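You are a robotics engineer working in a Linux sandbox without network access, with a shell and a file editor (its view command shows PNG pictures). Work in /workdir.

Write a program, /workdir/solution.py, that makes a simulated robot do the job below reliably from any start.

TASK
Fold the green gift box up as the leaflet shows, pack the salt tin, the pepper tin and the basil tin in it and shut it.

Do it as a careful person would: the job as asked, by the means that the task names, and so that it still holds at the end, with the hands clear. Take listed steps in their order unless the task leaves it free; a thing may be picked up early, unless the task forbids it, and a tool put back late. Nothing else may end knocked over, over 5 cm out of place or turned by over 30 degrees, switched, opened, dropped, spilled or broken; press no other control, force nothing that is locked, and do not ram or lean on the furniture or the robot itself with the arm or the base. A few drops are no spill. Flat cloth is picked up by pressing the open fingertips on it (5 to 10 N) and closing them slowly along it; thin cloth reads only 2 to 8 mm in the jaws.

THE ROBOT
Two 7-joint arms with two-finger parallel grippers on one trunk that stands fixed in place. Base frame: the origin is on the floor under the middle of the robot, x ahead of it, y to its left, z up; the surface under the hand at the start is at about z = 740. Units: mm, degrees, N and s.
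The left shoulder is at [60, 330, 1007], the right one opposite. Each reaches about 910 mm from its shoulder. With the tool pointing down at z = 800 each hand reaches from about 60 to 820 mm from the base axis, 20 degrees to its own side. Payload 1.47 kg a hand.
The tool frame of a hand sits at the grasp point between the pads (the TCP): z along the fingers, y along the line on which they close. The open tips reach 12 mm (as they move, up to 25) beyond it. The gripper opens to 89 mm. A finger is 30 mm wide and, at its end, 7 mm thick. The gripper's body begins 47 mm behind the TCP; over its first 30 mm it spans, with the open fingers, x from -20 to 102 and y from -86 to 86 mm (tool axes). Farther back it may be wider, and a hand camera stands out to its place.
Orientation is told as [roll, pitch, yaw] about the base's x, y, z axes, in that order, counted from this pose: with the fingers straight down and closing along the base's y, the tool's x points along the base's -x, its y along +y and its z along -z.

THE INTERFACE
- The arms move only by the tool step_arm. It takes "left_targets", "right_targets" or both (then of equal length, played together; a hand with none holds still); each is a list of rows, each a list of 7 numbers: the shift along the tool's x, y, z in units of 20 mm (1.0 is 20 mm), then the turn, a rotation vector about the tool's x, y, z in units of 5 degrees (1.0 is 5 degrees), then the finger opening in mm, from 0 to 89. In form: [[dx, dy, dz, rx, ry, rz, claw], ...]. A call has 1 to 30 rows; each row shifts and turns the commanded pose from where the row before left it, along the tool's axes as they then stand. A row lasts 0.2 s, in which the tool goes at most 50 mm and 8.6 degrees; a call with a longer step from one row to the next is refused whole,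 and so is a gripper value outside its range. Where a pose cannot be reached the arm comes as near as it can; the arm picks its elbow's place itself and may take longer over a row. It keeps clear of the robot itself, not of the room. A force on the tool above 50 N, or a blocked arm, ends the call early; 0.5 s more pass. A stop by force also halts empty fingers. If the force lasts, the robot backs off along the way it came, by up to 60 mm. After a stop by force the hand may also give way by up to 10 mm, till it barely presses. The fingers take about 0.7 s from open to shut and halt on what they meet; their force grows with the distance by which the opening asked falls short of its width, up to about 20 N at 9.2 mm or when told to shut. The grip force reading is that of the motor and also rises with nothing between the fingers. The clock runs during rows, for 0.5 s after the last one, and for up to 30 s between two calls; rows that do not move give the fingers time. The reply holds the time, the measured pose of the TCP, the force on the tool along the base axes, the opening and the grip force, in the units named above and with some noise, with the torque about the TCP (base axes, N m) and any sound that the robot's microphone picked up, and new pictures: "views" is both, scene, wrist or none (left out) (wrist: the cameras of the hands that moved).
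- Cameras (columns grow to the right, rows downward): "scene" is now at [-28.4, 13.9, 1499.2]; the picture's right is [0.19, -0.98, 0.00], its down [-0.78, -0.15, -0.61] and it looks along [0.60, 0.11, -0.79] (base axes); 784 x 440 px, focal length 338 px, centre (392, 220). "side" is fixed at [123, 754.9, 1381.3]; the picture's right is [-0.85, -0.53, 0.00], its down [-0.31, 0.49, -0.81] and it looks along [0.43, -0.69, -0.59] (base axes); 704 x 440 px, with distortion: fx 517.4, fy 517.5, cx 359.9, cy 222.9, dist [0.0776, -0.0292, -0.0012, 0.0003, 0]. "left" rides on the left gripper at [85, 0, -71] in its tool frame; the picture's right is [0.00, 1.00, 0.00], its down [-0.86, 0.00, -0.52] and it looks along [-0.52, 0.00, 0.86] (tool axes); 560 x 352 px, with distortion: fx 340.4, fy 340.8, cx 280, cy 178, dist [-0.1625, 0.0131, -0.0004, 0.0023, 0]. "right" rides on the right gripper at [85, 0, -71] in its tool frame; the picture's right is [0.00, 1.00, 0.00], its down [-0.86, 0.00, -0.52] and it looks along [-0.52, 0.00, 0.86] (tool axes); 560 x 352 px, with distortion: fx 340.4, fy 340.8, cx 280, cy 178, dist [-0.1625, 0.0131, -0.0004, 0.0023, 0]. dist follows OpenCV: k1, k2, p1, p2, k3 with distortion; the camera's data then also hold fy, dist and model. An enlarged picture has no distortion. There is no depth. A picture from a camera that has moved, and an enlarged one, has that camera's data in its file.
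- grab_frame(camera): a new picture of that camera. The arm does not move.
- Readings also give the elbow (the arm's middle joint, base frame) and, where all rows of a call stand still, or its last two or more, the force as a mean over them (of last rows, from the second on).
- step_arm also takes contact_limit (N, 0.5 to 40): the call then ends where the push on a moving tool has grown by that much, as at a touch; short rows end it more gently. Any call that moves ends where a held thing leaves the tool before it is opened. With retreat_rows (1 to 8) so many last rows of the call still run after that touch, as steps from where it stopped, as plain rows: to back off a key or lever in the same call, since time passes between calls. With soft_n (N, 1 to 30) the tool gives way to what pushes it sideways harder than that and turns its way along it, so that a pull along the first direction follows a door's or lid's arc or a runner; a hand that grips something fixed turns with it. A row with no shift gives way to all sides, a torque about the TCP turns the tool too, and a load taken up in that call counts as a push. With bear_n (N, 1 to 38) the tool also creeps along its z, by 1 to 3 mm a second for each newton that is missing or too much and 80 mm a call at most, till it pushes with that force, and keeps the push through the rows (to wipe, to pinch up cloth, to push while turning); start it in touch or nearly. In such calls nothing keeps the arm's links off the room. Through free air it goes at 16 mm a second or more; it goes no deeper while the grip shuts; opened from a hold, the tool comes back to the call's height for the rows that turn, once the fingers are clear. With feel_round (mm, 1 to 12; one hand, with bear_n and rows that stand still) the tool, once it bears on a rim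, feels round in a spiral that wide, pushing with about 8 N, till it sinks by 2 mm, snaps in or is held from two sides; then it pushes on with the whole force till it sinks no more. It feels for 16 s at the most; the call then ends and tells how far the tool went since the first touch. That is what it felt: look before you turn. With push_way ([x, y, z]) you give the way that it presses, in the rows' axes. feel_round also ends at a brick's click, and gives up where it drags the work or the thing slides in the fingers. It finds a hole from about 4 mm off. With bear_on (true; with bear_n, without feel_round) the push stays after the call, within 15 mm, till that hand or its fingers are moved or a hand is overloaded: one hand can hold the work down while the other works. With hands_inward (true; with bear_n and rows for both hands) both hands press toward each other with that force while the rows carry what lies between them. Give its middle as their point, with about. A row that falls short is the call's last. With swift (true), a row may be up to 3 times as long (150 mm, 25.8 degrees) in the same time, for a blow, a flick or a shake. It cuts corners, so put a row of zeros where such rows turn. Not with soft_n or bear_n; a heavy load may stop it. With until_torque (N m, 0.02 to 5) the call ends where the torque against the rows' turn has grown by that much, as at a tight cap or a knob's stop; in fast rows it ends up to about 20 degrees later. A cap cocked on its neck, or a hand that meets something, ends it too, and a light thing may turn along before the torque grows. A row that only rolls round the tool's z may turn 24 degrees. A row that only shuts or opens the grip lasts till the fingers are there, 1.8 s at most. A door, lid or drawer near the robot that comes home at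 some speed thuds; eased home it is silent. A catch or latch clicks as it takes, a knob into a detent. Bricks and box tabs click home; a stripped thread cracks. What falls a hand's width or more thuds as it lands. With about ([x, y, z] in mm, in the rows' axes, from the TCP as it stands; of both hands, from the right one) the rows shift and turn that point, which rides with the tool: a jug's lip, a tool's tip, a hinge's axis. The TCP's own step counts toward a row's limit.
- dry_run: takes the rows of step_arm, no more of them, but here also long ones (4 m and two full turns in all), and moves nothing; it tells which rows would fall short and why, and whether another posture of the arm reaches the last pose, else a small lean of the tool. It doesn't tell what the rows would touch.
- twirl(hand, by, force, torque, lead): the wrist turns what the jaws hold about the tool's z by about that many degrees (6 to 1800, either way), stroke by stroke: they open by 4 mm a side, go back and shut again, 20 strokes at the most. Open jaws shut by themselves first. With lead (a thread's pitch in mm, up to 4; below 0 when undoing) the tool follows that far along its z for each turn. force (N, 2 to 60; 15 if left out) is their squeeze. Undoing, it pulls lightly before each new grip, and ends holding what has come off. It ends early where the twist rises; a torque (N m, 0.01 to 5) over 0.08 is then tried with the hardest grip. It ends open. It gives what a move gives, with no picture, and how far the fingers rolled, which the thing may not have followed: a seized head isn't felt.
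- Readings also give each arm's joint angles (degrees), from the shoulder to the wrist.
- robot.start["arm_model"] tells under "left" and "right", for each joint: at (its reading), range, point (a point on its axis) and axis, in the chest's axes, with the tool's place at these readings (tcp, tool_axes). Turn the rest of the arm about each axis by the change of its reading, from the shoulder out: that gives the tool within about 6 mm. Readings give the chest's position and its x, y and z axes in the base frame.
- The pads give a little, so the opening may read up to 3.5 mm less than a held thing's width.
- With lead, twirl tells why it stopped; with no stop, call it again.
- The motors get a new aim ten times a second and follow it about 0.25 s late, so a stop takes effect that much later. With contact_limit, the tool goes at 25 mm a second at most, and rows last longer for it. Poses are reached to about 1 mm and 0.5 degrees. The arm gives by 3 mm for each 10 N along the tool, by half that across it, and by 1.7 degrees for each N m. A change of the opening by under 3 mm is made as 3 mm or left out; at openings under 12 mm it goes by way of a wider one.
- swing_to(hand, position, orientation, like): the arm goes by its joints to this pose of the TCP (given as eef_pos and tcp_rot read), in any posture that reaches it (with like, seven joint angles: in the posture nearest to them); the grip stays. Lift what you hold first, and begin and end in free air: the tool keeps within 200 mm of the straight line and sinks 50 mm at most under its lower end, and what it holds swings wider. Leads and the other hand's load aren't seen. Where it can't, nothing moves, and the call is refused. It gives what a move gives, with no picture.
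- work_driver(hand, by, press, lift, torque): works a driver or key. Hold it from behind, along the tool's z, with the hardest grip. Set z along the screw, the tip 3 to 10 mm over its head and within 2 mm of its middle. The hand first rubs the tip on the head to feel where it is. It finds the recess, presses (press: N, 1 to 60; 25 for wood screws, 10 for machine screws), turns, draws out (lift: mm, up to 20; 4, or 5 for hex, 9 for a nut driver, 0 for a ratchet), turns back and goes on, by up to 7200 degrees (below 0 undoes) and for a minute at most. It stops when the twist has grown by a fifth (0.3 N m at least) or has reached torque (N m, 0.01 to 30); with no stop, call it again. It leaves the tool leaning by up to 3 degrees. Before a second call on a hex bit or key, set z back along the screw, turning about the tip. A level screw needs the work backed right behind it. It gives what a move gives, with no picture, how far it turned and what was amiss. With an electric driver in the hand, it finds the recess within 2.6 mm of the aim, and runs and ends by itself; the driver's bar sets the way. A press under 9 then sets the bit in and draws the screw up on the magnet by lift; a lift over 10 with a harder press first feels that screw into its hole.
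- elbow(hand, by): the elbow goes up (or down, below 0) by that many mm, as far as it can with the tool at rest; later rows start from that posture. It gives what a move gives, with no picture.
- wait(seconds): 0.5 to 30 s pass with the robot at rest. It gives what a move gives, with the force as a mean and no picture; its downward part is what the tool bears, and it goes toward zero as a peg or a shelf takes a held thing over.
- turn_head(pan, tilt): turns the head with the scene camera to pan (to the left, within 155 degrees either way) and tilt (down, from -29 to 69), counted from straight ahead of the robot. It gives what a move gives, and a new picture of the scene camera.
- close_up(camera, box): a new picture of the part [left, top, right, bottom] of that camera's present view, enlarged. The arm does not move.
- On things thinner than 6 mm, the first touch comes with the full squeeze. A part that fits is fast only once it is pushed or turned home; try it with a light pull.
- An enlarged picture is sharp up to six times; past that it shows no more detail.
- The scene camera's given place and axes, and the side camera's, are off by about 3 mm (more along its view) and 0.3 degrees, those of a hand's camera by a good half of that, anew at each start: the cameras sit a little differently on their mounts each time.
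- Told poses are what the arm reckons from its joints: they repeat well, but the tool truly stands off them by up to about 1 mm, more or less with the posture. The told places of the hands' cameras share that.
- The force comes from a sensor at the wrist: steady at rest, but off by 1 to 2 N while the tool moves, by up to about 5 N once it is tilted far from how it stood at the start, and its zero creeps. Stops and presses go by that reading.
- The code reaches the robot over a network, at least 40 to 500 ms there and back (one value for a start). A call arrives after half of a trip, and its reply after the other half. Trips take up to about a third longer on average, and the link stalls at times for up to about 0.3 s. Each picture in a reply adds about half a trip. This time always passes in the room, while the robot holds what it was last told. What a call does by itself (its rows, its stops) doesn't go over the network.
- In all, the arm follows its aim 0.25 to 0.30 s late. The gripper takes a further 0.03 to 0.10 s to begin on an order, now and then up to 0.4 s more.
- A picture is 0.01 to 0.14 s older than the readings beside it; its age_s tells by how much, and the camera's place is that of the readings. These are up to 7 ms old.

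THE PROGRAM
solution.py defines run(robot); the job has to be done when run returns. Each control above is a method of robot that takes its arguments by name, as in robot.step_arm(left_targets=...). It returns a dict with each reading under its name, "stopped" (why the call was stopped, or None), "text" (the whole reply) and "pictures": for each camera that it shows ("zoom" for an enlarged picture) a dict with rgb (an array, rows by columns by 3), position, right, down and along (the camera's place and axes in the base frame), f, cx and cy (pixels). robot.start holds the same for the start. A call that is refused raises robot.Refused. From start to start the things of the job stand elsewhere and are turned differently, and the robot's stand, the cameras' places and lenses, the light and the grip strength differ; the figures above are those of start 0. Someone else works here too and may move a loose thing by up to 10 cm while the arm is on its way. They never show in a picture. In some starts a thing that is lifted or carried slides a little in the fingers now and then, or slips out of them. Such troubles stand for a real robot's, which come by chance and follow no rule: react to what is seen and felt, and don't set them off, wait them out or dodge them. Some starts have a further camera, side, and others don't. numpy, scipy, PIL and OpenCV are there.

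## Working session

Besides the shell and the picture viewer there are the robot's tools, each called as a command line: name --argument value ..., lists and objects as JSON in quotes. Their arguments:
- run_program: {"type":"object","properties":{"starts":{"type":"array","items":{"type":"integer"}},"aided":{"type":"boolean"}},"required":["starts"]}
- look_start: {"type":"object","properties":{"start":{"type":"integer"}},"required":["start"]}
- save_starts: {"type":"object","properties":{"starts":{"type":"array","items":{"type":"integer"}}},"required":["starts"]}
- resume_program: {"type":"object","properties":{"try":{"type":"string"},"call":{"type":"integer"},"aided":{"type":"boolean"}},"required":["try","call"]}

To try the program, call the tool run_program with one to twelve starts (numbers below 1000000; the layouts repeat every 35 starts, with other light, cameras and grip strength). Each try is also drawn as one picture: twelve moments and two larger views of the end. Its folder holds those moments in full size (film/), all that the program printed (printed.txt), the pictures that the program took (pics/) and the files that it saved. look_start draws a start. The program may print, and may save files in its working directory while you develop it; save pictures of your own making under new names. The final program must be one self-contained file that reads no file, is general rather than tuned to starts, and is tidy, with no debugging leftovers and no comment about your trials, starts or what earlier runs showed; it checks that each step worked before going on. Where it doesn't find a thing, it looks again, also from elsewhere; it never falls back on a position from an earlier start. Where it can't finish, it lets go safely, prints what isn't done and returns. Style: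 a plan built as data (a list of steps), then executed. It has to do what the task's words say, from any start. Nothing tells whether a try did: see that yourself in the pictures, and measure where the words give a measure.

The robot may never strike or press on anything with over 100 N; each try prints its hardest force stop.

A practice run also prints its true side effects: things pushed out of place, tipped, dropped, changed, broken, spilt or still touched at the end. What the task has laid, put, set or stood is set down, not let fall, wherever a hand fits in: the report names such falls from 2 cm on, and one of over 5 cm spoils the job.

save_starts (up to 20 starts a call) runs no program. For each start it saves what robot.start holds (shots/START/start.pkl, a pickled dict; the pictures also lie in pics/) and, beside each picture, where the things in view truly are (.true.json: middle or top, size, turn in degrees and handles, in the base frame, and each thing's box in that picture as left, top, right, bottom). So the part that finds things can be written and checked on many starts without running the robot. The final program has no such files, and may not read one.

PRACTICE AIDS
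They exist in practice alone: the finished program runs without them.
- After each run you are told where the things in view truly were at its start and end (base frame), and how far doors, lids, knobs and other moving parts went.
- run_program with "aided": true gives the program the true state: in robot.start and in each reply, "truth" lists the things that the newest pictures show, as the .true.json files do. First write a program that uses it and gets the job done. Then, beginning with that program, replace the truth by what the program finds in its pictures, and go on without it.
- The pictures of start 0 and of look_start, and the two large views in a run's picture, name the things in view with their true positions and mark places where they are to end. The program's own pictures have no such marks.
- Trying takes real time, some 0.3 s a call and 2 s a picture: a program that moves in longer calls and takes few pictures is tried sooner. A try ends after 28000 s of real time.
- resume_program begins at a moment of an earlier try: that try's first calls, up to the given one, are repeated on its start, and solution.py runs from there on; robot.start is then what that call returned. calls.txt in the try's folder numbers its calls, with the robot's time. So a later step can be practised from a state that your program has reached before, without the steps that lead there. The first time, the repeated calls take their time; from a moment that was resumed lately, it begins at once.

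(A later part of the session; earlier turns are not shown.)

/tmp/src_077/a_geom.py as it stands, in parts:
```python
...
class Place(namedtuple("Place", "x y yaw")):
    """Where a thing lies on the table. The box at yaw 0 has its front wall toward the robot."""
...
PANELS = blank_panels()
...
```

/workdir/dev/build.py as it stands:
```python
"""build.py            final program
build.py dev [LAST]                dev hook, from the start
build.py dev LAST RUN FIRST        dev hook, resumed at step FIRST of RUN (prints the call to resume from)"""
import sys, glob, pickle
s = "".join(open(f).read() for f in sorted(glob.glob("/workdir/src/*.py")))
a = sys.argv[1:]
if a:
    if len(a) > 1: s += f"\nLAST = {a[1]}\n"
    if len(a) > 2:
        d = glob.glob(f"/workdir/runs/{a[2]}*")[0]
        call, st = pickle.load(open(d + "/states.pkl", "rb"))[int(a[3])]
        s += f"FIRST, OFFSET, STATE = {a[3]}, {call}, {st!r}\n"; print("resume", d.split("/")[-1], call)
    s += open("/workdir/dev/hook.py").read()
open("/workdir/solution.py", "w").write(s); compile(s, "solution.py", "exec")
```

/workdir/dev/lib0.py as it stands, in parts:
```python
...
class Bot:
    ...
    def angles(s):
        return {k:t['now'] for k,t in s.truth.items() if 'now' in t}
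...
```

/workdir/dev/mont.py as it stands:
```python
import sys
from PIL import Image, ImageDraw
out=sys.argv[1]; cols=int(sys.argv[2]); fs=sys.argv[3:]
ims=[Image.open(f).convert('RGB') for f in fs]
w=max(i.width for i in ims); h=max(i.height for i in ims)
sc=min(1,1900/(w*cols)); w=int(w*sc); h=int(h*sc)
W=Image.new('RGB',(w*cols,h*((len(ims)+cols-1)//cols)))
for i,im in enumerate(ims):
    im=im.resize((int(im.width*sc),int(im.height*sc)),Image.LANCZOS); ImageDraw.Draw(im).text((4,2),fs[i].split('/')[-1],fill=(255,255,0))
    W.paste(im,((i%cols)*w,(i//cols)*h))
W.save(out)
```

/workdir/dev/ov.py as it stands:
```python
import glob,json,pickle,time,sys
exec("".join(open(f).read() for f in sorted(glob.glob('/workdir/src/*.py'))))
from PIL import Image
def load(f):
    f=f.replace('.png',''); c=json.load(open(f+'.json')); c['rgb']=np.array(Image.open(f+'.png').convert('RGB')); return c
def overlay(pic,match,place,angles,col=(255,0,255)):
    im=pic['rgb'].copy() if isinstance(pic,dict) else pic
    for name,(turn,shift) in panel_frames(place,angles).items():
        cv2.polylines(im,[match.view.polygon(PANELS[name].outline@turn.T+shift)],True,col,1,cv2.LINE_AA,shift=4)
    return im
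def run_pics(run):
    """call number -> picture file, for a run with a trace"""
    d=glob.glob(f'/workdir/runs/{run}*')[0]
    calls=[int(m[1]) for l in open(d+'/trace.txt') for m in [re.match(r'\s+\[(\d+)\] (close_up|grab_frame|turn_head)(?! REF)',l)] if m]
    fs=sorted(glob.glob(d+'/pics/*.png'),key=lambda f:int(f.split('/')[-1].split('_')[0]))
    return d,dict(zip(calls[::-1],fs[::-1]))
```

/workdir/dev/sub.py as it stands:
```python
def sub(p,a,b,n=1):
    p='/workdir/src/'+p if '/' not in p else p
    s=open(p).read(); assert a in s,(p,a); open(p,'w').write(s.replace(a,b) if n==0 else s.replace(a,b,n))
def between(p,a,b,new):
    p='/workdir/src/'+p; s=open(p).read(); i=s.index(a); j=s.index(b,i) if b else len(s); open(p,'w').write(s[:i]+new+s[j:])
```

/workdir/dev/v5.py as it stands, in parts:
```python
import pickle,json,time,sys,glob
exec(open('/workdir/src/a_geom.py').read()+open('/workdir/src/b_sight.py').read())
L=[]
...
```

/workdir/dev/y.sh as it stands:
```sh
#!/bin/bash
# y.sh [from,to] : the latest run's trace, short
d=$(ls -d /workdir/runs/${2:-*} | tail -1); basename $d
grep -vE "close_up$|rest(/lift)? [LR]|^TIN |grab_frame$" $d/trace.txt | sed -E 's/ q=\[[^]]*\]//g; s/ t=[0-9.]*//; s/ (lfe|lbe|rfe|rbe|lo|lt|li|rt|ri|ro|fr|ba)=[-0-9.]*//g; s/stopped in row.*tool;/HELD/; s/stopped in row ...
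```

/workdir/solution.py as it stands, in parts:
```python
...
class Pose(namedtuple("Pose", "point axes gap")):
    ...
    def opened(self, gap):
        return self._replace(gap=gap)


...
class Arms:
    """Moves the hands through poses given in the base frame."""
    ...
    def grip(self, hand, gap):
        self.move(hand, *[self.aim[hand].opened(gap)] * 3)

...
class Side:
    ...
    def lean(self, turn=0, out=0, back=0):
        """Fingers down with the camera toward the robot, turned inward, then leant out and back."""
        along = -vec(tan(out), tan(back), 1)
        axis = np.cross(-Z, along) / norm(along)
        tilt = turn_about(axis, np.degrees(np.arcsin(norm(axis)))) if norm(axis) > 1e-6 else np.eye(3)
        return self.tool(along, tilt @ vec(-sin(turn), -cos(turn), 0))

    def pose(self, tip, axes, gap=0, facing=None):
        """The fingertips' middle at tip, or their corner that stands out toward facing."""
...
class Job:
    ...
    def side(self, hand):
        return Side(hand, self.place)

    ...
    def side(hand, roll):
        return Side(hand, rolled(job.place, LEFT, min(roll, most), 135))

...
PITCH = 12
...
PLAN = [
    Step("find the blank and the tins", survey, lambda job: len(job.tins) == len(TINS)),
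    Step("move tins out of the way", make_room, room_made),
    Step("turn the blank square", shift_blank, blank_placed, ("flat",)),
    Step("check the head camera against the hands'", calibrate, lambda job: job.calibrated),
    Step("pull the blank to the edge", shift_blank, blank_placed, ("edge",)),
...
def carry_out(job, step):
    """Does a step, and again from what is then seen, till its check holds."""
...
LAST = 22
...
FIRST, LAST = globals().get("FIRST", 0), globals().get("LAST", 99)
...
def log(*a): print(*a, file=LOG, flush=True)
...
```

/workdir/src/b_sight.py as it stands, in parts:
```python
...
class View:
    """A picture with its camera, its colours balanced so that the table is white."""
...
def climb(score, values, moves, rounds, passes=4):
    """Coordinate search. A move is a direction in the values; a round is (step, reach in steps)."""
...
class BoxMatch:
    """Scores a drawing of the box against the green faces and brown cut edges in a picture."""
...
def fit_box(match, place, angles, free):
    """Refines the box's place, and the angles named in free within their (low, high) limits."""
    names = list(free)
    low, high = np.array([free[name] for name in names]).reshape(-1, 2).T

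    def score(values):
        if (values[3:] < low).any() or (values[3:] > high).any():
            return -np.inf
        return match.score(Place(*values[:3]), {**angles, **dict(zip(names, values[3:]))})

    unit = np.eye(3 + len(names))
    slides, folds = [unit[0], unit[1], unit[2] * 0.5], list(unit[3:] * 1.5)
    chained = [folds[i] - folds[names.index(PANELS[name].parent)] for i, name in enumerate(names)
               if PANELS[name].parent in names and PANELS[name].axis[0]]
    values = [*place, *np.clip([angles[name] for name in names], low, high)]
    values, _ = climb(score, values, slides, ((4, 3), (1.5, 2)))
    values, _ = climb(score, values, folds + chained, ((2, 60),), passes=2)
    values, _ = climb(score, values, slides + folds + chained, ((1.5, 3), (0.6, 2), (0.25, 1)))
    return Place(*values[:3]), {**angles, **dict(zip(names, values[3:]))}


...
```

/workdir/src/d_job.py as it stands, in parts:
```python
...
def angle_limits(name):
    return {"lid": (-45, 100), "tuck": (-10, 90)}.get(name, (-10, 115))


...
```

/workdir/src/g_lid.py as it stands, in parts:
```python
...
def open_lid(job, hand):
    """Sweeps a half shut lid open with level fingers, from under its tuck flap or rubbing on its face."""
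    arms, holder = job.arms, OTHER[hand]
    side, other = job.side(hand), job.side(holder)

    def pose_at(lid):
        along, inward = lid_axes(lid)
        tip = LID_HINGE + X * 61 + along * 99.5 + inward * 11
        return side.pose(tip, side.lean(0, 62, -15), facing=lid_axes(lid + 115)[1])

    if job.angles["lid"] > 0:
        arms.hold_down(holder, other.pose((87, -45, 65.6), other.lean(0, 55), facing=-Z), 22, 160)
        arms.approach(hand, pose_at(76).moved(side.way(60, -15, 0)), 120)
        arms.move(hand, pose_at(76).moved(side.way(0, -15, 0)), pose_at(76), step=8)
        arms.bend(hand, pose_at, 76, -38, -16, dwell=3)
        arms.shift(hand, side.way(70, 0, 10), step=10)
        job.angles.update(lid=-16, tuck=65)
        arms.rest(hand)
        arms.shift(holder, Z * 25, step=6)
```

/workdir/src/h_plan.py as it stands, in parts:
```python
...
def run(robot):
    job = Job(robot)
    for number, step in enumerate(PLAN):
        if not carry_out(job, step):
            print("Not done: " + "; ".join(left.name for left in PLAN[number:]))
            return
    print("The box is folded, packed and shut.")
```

```bash
cd /workdir; sed -i 's/pose_at, 76, -38, -16, dwell=3/pose_at, 76, -42, -16, dwell=3/' src/g_lid.py; cat dev/relook.py; nproc; free -g | head -2
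```

```text
# re-run the saved looks of runs with the present sight code
exec(open('/workdir/dev/ov.py').read())
from multiprocessing import Pool
cv2.setNumThreads(1)
def one(run):
    d,pics=run_pics(run)
    Ls=pickle.load(open(d+'/looks.pkl','rb')); st=pickle.load(open(d+'/states.pkl','rb'))
    state=pickle.loads(st[5][1]); table=Table(*state['table'])
    wide=load(pics[min(pics)]); dr=state.get('drawings') or find_drawings(View(wide,*state['head_error']),table)
    out=[f'== {run} {len(dr)} front={table.front:.0f}']; prev={}
    for l in Ls:
        pl,an,loose=l['before']; loose=set(loose)|set(l['moved'])
        if 'lid' not in loose or l['call'] not in pics: continue
        an=dict(an)
        for k,(o,n) in prev.items():
            if an[k]==o: an[k]=n
        free={n: angle_limits(n) if n in l['moved'] else (a-12,a+12) for n,a in an.items() if n in loose}
        m=BoxMatch(View(load(pics[l['call']]),*l['err']),dr)
        p,a=fit_box(m,Place(*l['place']),an,free)
        prev={k:(l['angles'][k],a[k]) for k in a}
        out.append(f"{l['call']}:"+",".join(f"{k[:2]}{l['angles'][k]-l['ta'][k]:+.0f}>{a[k]-l['ta'][k]:+.0f}" for k in('back','lid','tuck') if k in loose))
    return " ".join(out)
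if __name__=='__main__':
    with Pool(4) as P:
        for o in P.imap(one,sys.argv[1:]): print(o)
2
               total        used        free      shared  buff/cache   available
Mem:               3           0           3           0           0           3
```

```bash
cd /workdir; cat > dev/refit.py <<'EOF'
exec(open('/workdir/dev/ov.py').read())
from multiprocessing import Pool
cv2.setNumThreads(1)
old_fit=fit_box
def new_fit(match, place, angles, free):
    names = list(free)
    low, high = np.array([free[name] for name in names]).reshape(-1, 2).T
    def score(values):
        if (values[3:] < low).any() or (values[3:] > high).any():
            return -np.inf
        return match.score(Place(*values[:3]), {**angles, **dict(zip(names, values[3:]))})
    unit = np.eye(3 + len(names))
    slides, folds = [unit[0], unit[1], unit[2] * 0.5], list(unit[3:] * 1.5)
    chained = [folds[i] - folds[names.index(PANELS[name].parent)] for i, name in enumerate(names)
               if PANELS[name].parent in names and PANELS[name].axis[0]]
    swaying = [unit[0] + folds[names.index('lid')] * k for k in (0.5,)] if 'lid' in names else []
    values = [*place, *np.clip([angles[name] for name in names], low, high)]
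    values, _ = climb(score, values, slides, ((4, 3), (1.5, 2)))
    values, _ = climb(score, values, folds + chained, ((2, 60),), passes=2)
    values, _ = climb(score, values, swaying, ((2, 6),), passes=1)
    values, _ = climb(score, values, slides + folds + chained + swaying, ((1.5, 3), (0.6, 2), (0.25, 1)))
    return Place(*values[:3]), {**angles, **dict(zip(names, values[3:]))}
def one(run):
    d,pics=run_pics(run); rng=np.random.default_rng(1)
    Ls=pickle.load(open(d+'/looks.pkl','rb')); st=pickle.load(open(d.replace(run,'077_start47') +'/states.pkl','rb') if not pickle.load(open(d+'/states.pkl','rb')) else open(d+'/states.pkl','rb')) if run[:3]=='077' else pickle.load(open('/workdir/runs/077_start47/states.pkl','rb'))
    dr=pickle.loads(st[5][1])['drawings']; out=[]
    for l in Ls[::1 if run[:3]!='077' else 2]:
        pl,an,loose=l['before']; loose=set(loose)|set(l['moved'])
        if 'lid' not in loose or l['call'] not in pics: continue
        an=dict(an)
        if run[:3]=='077': an['lid']+=rng.uniform(-9,9); pl=np.array(l['tp'])+rng.uniform(-1,1,3)*(8,8,2)
        free={n: angle_limits(n) if n in l['moved'] else (a-12,a+12) for n,a in an.items() if n in loose}
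        m=BoxMatch(View(load(pics[l['call']]),*l['err']),dr); r=[]
        for f in(old_fit,new_fit):
            p,a=f(m,Place(*pl),an,free); r+=[p.x-l['tp'][0],a['lid']-l['ta']['lid'],m.score(p,a)]
        out.append((run,l['call'],*np.round(r,1)))
    return out
if __name__=='__main__':
    with Pool(2) as P: R=sum(P.map(one,sys.argv[1:]),[])
    E=np.array([r[2:] for r in R]); print(len(E),abs(E).mean(0)[[0,1,3,4]],abs(E).max(0)[[0,1,3,4]])
    for r in R:
        if max(abs(r[2]),abs(r[5]))>3.5: print(*r)
EOF
time python3 dev/refit.py 081_start47 080_start47 077_start{37,40,41,43,44,45,46,49,53,54}
```

```text
87 [1.2137931  2.87931034 0.85747126 2.4183908 ] [ 9.1 15.5  3.1 15.5]
081_start47 514 -9.1 -10.0 41155.5 1.2 -2.1 46162.5
081_start47 515 -8.9 -10.0 41262.9 0.9 2.0 43660.1
081_start47 517 -8.9 -10.0 41279.9 1.4 2.0 43718.8
077_start53 392 8.2 6.3 59048.7 -0.2 3.8 64045.4
real	1m45.492s
user	3m21.753s
sys	0m0.388s
```

```bash
cd /workdir; python3 - <<'EOF'
exec(open('dev/sub.py').read())
sub('b_sight.py','''    values = [*place, *np.clip([angles[name] for name in names], low, high)]
''','''    sways = [unit[0] + folds[names.index("lid")] / 2] if "lid" in names else []
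    values = [*place, *np.clip([angles[name] for name in names], low, high)]
''')
sub('b_sight.py','''    values, _ = climb(score, values, slides + folds + chained, ((1.5, 3), (0.6, 2), (0.25, 1)))''','''    values, _ = climb(score, values, sways, ((2, 6),), passes=1)
    values, _ = climb(score, values, slides + folds + chained + sways, ((1.5, 3), (0.6, 2), (0.25, 1)))''')
EOF
cat > dev/x4.py <<'EOF'

_move = Arms.move
def experiment(job):
    def move(self, hand, *poses, **o):
        if traceback.extract_stack()[-2].name == "pack_tin" and poses[0].gap == 28 and len(job.packed) in DROPS:
            u = DROPS.pop(len(job.packed)); side = job.side(hand)
            _move(self, hand, side.pose((u, -23, 89), side.lean(0, 0, -PITCH), 40).opened(28), step=25)
            self.grip(hand, 46); log("STEP DROP", u)
        return _move(self, hand, *poses, **o)
    Arms.move = move
    for step in PLAN[16:LAST + 1]:
        log("STEP", step.name)
        if not carry_out(job, step): print("FAILED", step.name); return
    print("ok")
EOF
python3 dev/build.py dev 22 077_start52 16; cat dev/x4.py >> solution.py; echo 'DROPS = {0: 93, 1: 74, 2: 42}' >> solution.py
```

```text
resume 077_start52 365
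```

resume_program --try "077_start52" --call 365 --aided true

```text
start 52: the program ran to its end; ended at 1142 s after 205 calls; force stops 0; side effects: gb pepper was dropped, not set down; pepper tin was let fall 6 cm into its place; basil tin was let fall 3 cm into its place; picture: runs/082_start52/film.png
truly, at the start (base frame, mm): green gift box middle [495.0, 134.0, 741.0], turned -106.0 degrees; salt tin middle [329.0, 372.0, 749.0], turned -136.0 degrees; green gift box inside top [499.0, 133.0, 743.0], turned -106.0 degrees; pepper tin middle [633.0, -155.0, 749.0], turned -141.0 degrees; basil tin middle [359.0, -102.0, 749.0], turned 96.0 degrees; green gift box right inner wall middle [443.0, -47.0, 741.0], turned to 0.0 degrees (shut 90.0, open 0.0); green gift box right wall top middle [452.0, -15.0, 741.0], turned to 0.0 degrees (shut 90.0, open 0.0); green gift box left front ear middle [445.0, 262.0, 741.0], turned to -0.0 degrees (shut 90.0, open 0.0); green gift box right outer wall middle [462.0, 19.0, 741.0], turned to -0.0 degrees (shut 90.0, open 0.0); green gift box left wall top middle [538.0, 283.0, 741.0], turned to 0.0 degrees (shut 90.0, open 0.0); green gift box left outer wall middle [528.0, 250.0, 741.0], turned to -0.0 degrees (shut 90.0, open 0.0); green gift box left inner wall middle [548.0, 316.0, 741.0], turned to 0.0 degrees (shut 90.0, open 0.0); green gift box right back ear middle [546.0, 6.0, 741.0], turned to 0.0 degrees (shut 90.0, open 0.0); green gift box right front ear middle [384.0, 53.0, 741.0], turned to -0.0 degrees (shut 90.0, open 0.0); green gift box front wall middle [413.0, 158.0, 741.0], turned to 0.0 degrees (shut 90.0, open 0.0); green gift box right lid wing middle [630.0, -9.0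, 741.0], turned to 0.0 degrees (shut 90.0, open 0.0)
truly, at the end (base frame, mm): green gift box middle [485.0, 59.0, 741.0], turned -89.0 degrees; salt tin middle [488.0, 101.0, 752.0], turned -179.0 degrees; green gift box inside top [489.0, 59.0, 743.0], turned -89.0 degrees; pepper tin middle [490.0, 6.0, 752.0], turned 3.0 degrees; basil tin middle [445.0, 42.0, 790.0], turned 126.0 degrees; green gift box left lid wing middle [529.0, 136.0, 861.0], turned to 89.8 degrees (shut 90.0, open 0.0); green gift box left wall top middle [484.0, 144.0, 804.0], turned to 90.8 degrees (shut 90.0, open 0.0); green gift box tuck flap middle [544.0, 59.0, 925.0], turned to 62.2 degrees (shut 90.0, open 0.0); green gift box left outer wall middle [484.0, 147.0, 773.0], turned to 89.6 degrees (shut 90.0, open 0.0); green gift box left front ear middle [454.0, 144.0, 772.0], turned to 89.5 degrees (shut 90.0, open 0.0); green gift box left inner wall middle [484.0, 140.0, 773.0], turned to 88.6 degrees (shut 90.0, open 0.0); green gift box left back ear middle [514.0, 144.0, 771.0], turned to 89.5 degrees (shut 90.0, open 0.0); green gift box lid middle [552.0, 60.0, 855.0], turned to -15.3 degrees (shut 90.0, open 0.0); green gift box right lid wing middle [530.0, -17.0, 861.0], turned to 91.3 degrees (shut 90.0, open 0.0); green gift box front wall middle [431.0, 58.0, 773.0], turned to 89.4 degrees (shut 90.0, open 0.0); green gift box right wall top middle [486.0, -26.0, 804.0], turned to 91.6 degrees (shut 90.0, open 0.0)
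truly, parts that move: green gift box right inner wall turns from 90 (shut) to 0 (open) degrees: 0 at the start, 0 to 116.1 on the way, 87.7 at the end; green gift box right wall top turns from 90 (shut) to 0 (open) degrees: 0 at the start, 0 to 92.7 on the way, 91.6 at the end; green gift box left front ear turns from 90 (shut) to 0 (open) degrees: -0 at the start, -44.4 to 145.7 on the way, 89.5 at the end; green gift box right outer wall turns from 90 (shut) to 0 (open) degrees: -0 at the start, -0 to 90.4 on the way, 89.6 at the end; green gift box left wall top turns from 90 (shut) to 0 (open) degrees: 0 at the start, 0 to 93.9 on the way, 90.8 at the end; green gift box left outer wall turns from 90 (shut) to 0 (open) degrees: -0 at the start, -0 to 90.4 on the way, 89.6 at the end; green gift box left inner wall turns from 90 (shut) to 0 (open) degrees: 0 at the start, 0 to 111.2 on the way, 88.6 at the end; green gift box right back ear turns from 90 (shut) to 0 (open) degrees: 0 at the start, -1.1 to 154.1 on the way, 89.5 at the end
Trouble in 'pack the salt tin': the left hand has no proper hold
Trouble in 'pack the pepper tin': the right hand has no proper hold
Trouble in 'pack the basil tin': the right hand has no proper hold
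FAILED line the tins up in the box
```

```bash
cd /workdir; dev/y.sh 1,400 | sed -E 's/experiment\///; s/ [lr]w=[0-9/]*//g' | grep -E "^0|STEP|LOOK|HELD|short|REFUS|thud" | head -70
```

```text
082_start52
STEP pack the salt tin
STEP DROP 93
LOOK [389] [482.5,48.2,1.3] err=[-1.5,1.2,0.3] LID=-12/-15 tu=60/62 0.7s [-139.6,-31.6,58] [204.6,145.5,38] [284.9,-124.0,-1]
LOOK [423] [482.3,49.1,1.3] err=[-1.7,1.1,0.3] LID=-12/-15 tu=60/62 0.7s [-27.0,-1.5,0] [205.6,145.4,38] [285.9,-124.0,-1]
STEP line the tins up in the box
LOOK [425] [482.0,49.1,1.2] err=[-2.0,1.1,0.2] LID=-12/-15 tu=60/62 0.6s [-27.0,-1.5,0] [205.6,145.4,38] [285.9,-124.0,-1]
LOOK [438] [482.0,49.1,1.2] err=[-2.0,1.1,0.2] LID=-12/-15 tu=60/62 0.6s [-52.0,2.9,0] [205.6,145.4,38] [285.9,-124.0,-1]
STEP pack the pepper tin
STEP DROP 74
LOOK [461] [482.4,49.1,1.2] err=[-1.6,1.1,0.2] LID=-12/-15 tu=60/62 0.8s [-52.0,2.9,0] [47.8,-13.8,3] [285.9,-124.0,-1]
STEP line the tins up in the box
LOOK [463] [482.4,49.1,1.2] err=[-1.6,1.1,0.2] LID=-12/-15 tu=60/62 0.6s [-52.0,2.9,0] [47.8,-13.8,3] [285.9,-124.0,-1]
LOOK [476] [482.4,49.1,1.2] err=[-1.6,1.1,0.2] LID=-12/-15 tu=60/62 0.6s [-52.0,2.9,0] [52.0,2.1,3] [285.9,-124.0,-1]
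STEP pack the basil tin
STEP DROP 42
LOOK [498] [482.4,49.1,1.2] err=[-1.6,1.1,0.2] LID=-12/-15 tu=60/62 0.7s [-52.0,2.9,0] [51.0,2.1,2] [39.4,-33.7,-1,53,54.0]
STEP line the tins up in the box
LOOK [500] [482.4,49.1,1.2] err=[-1.6,1.1,0.2] LID=-12/-15 tu=60/62 0.6s [-52.0,2.9,0] [51.0,2.1,2] [39.4,-33.7,-1,53,54.0]
LOOK [524] [482.4,49.1,1.2] err=[-1.6,1.1,0.2] LID=-12/-15 tu=60/62 0.7s [-41.9,3.7,0] [51.0,2.1,2] [38.3,-37.7,0,60,56.0]
LOOK [526] [482.4,49.1,1.2] err=[-1.6,1.1,0.2] LID=-12/-15 tu=60/62 0.7s [-41.9,3.7,0] [51.0,2.1,2] [38.3,-37.7,0,60,56.0]
LOOK [539] [482.4,49.1,1.2] err=[-1.6,1.1,0.2] LID=-12/-15 tu=60/62 0.7s [-41.9,3.7,0] [51.0,2.1,3] [31.3,-39.6,-17,66,57.0]
LOOK [541] [482.4,49.1,1.2] err=[-1.6,1.1,0.2] LID=-12/-15 tu=60/62 0.6s [-41.9,3.7,0] [51.0,2.1,3] [31.3,-39.6,-17,66,57.0]
LOOK [554] [482.4,49.1,1.2] err=[-1.6,1.1,0.2] LID=-12/-15 tu=60/62 0.6s [-41.9,3.7,0] [51.0,2.1,3] [16.3,-40.3,-62,79,51.0]
LOOK [556] [482.4,49.1,1.2] err=[-1.6,1.1,0.2] LID=-12/-15 tu=60/62 0.6s [-41.9,3.7,0] [51.0,2.1,3] [16.3,-40.3,-62,79,51.0]
LOOK [569] [483.3,59.8,1.0] err=[-1.7,0.8,0.1] LID=-12/-15 tu=59/62 0.9s [-41.9,3.7,0] [53.1,4.1,2] [16.3,-40.3,-55,76,50.0]
```

```bash
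cd /workdir; python3 - <<'EOF'
exec(open('/workdir/dev/ov.py').read())
d,P=run_pics('082_start52')
import subprocess
subprocess.run(['python3','dev/mont.py','/tmp/m.png','2']+[P[c] for c in (389,461,498,569)])
EOF
grep -E "^TIN basil" runs/082_start52/trace.txt | tail -9;  dev/y.sh 1,400 | sed -E 's/experiment\///; s/ [lr]w=[0-9/]*//g; s/\|.*@/@/' | sed -n '12,34p'
```

```text
TIN basil [502.4, 10.6, 0.0] err=[51.4, 2.6, 0.0]
TIN basil [502.4, 10.6, 0.0] err=[51.4, 2.6, 0.0]
TIN basil [504.9, 10.6, 0.0] err=[57.9, 1.6, -1.0]
TIN basil [504.9, 10.6, 0.0] err=[57.9, 1.6, -1.0]
TIN basil [506.9, 22.1, 0.0] err=[61.9, 6.1, 16.0]
TIN basil [506.9, 22.1, 0.0] err=[61.9, 6.1, 16.0]
TIN basil [489.9, 38.1, 90.0] err=[45.9, 7.1, -29.0]
TIN basil [490.9, 38.1, 90.0] err=[46.9, 7.1, -29.0]
TIN basil [490.8, 44.8, 90.0] err=[45.8, 2.8, -36.0]
[381] pack_tin/approach L p=[451,258,853] F=[0,1,0] g=39.9  @484,48,1
[382] pack_tin L p=[454,140,853] F=[1,1,0] g=39.9  @484,48,1
[383] pack_tin/grip L p=[454,140,853] F=[1,1,0] g=46.0  @484,47,1
STEP DROP 93
[384] pack_tin L p=[477,73,818] F=[1,0,0] g=28.1  @484,47,1
[385] let_go L p=[459,73,902] F=[1,0,0] g=28.1  @484,47,1
LOOK [389] [482.5,48.2,1.3] err=[-1.5,1.2,0.3] LID=-12/-15 tu=60/62 0.7s [-139.6,-31.6,58] [204.6,145.5,38] [284.9,-124.0,-1]
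[395] drag_tin/approach L p=[447,228,940] F=[0,0,0] g=0.0  @484,47,1
[396] drag_tin/approach L p=[447,228,895] F=[1,0,1] g=0.0  @484,47,1
[397] park_tin/drag_tin L p=[447,195,811] F=[1,0,1] g=0.0  @484,47,1
[398] drag_tin/touch_down L p=[447,194,782] F=[1,0,1] g=0.0 TOUCH20 @484,47,1
[399] drag_tin/press L p=[447,194,782] F=[-1,1,6] g=0.0  @484,47,1
[400] park_tin/drag_tin L p=[448,295,782] F=[1,0,5] g=0.0  @484,47,1
[401] park_tin/drag_tin L p=[447,296,801] F=[1,0,1] g=0.0  @484,47,1
[402] park_tin/drag_tin L p=[447,329,884] F=[1,0,1] g=0.0  @484,47,1
[403] approach/lift L p=[447,330,940] F=[1,1,0] g=0.0  @484,47,1
[404] pick_tin/approach L p=[433,266,939] F=[1,1,1] g=60.0  @484,47,1
[405] pick_tin/approach L p=[432,267,866] F=[0,0,0] g=60.0  @484,47,1
[406] hand_view/wait L p=[433,266,867] F=[1,1,1] g=60.0 R p=[440,-340,1020] F=[0,0,0] g=39.9  @484,47,1
[408] take/approach L p=[445,279,799] F=[0,1,1] g=60.0  @484,47,1
[409] take/slide_on L p=[448,285,769] F=[1,1,0] g=60.0  @484,47,1
[410] slide_on/grip L p=[448,285,769] F=[1,0,1] g=39.9  @484,47,1
[411] slide_on/wait L p=[448,285,769] F=[0,1,1] g=39.9 R p=[440,-340,1020] F=[0,0,0] g=39.9  @484,47,1
```

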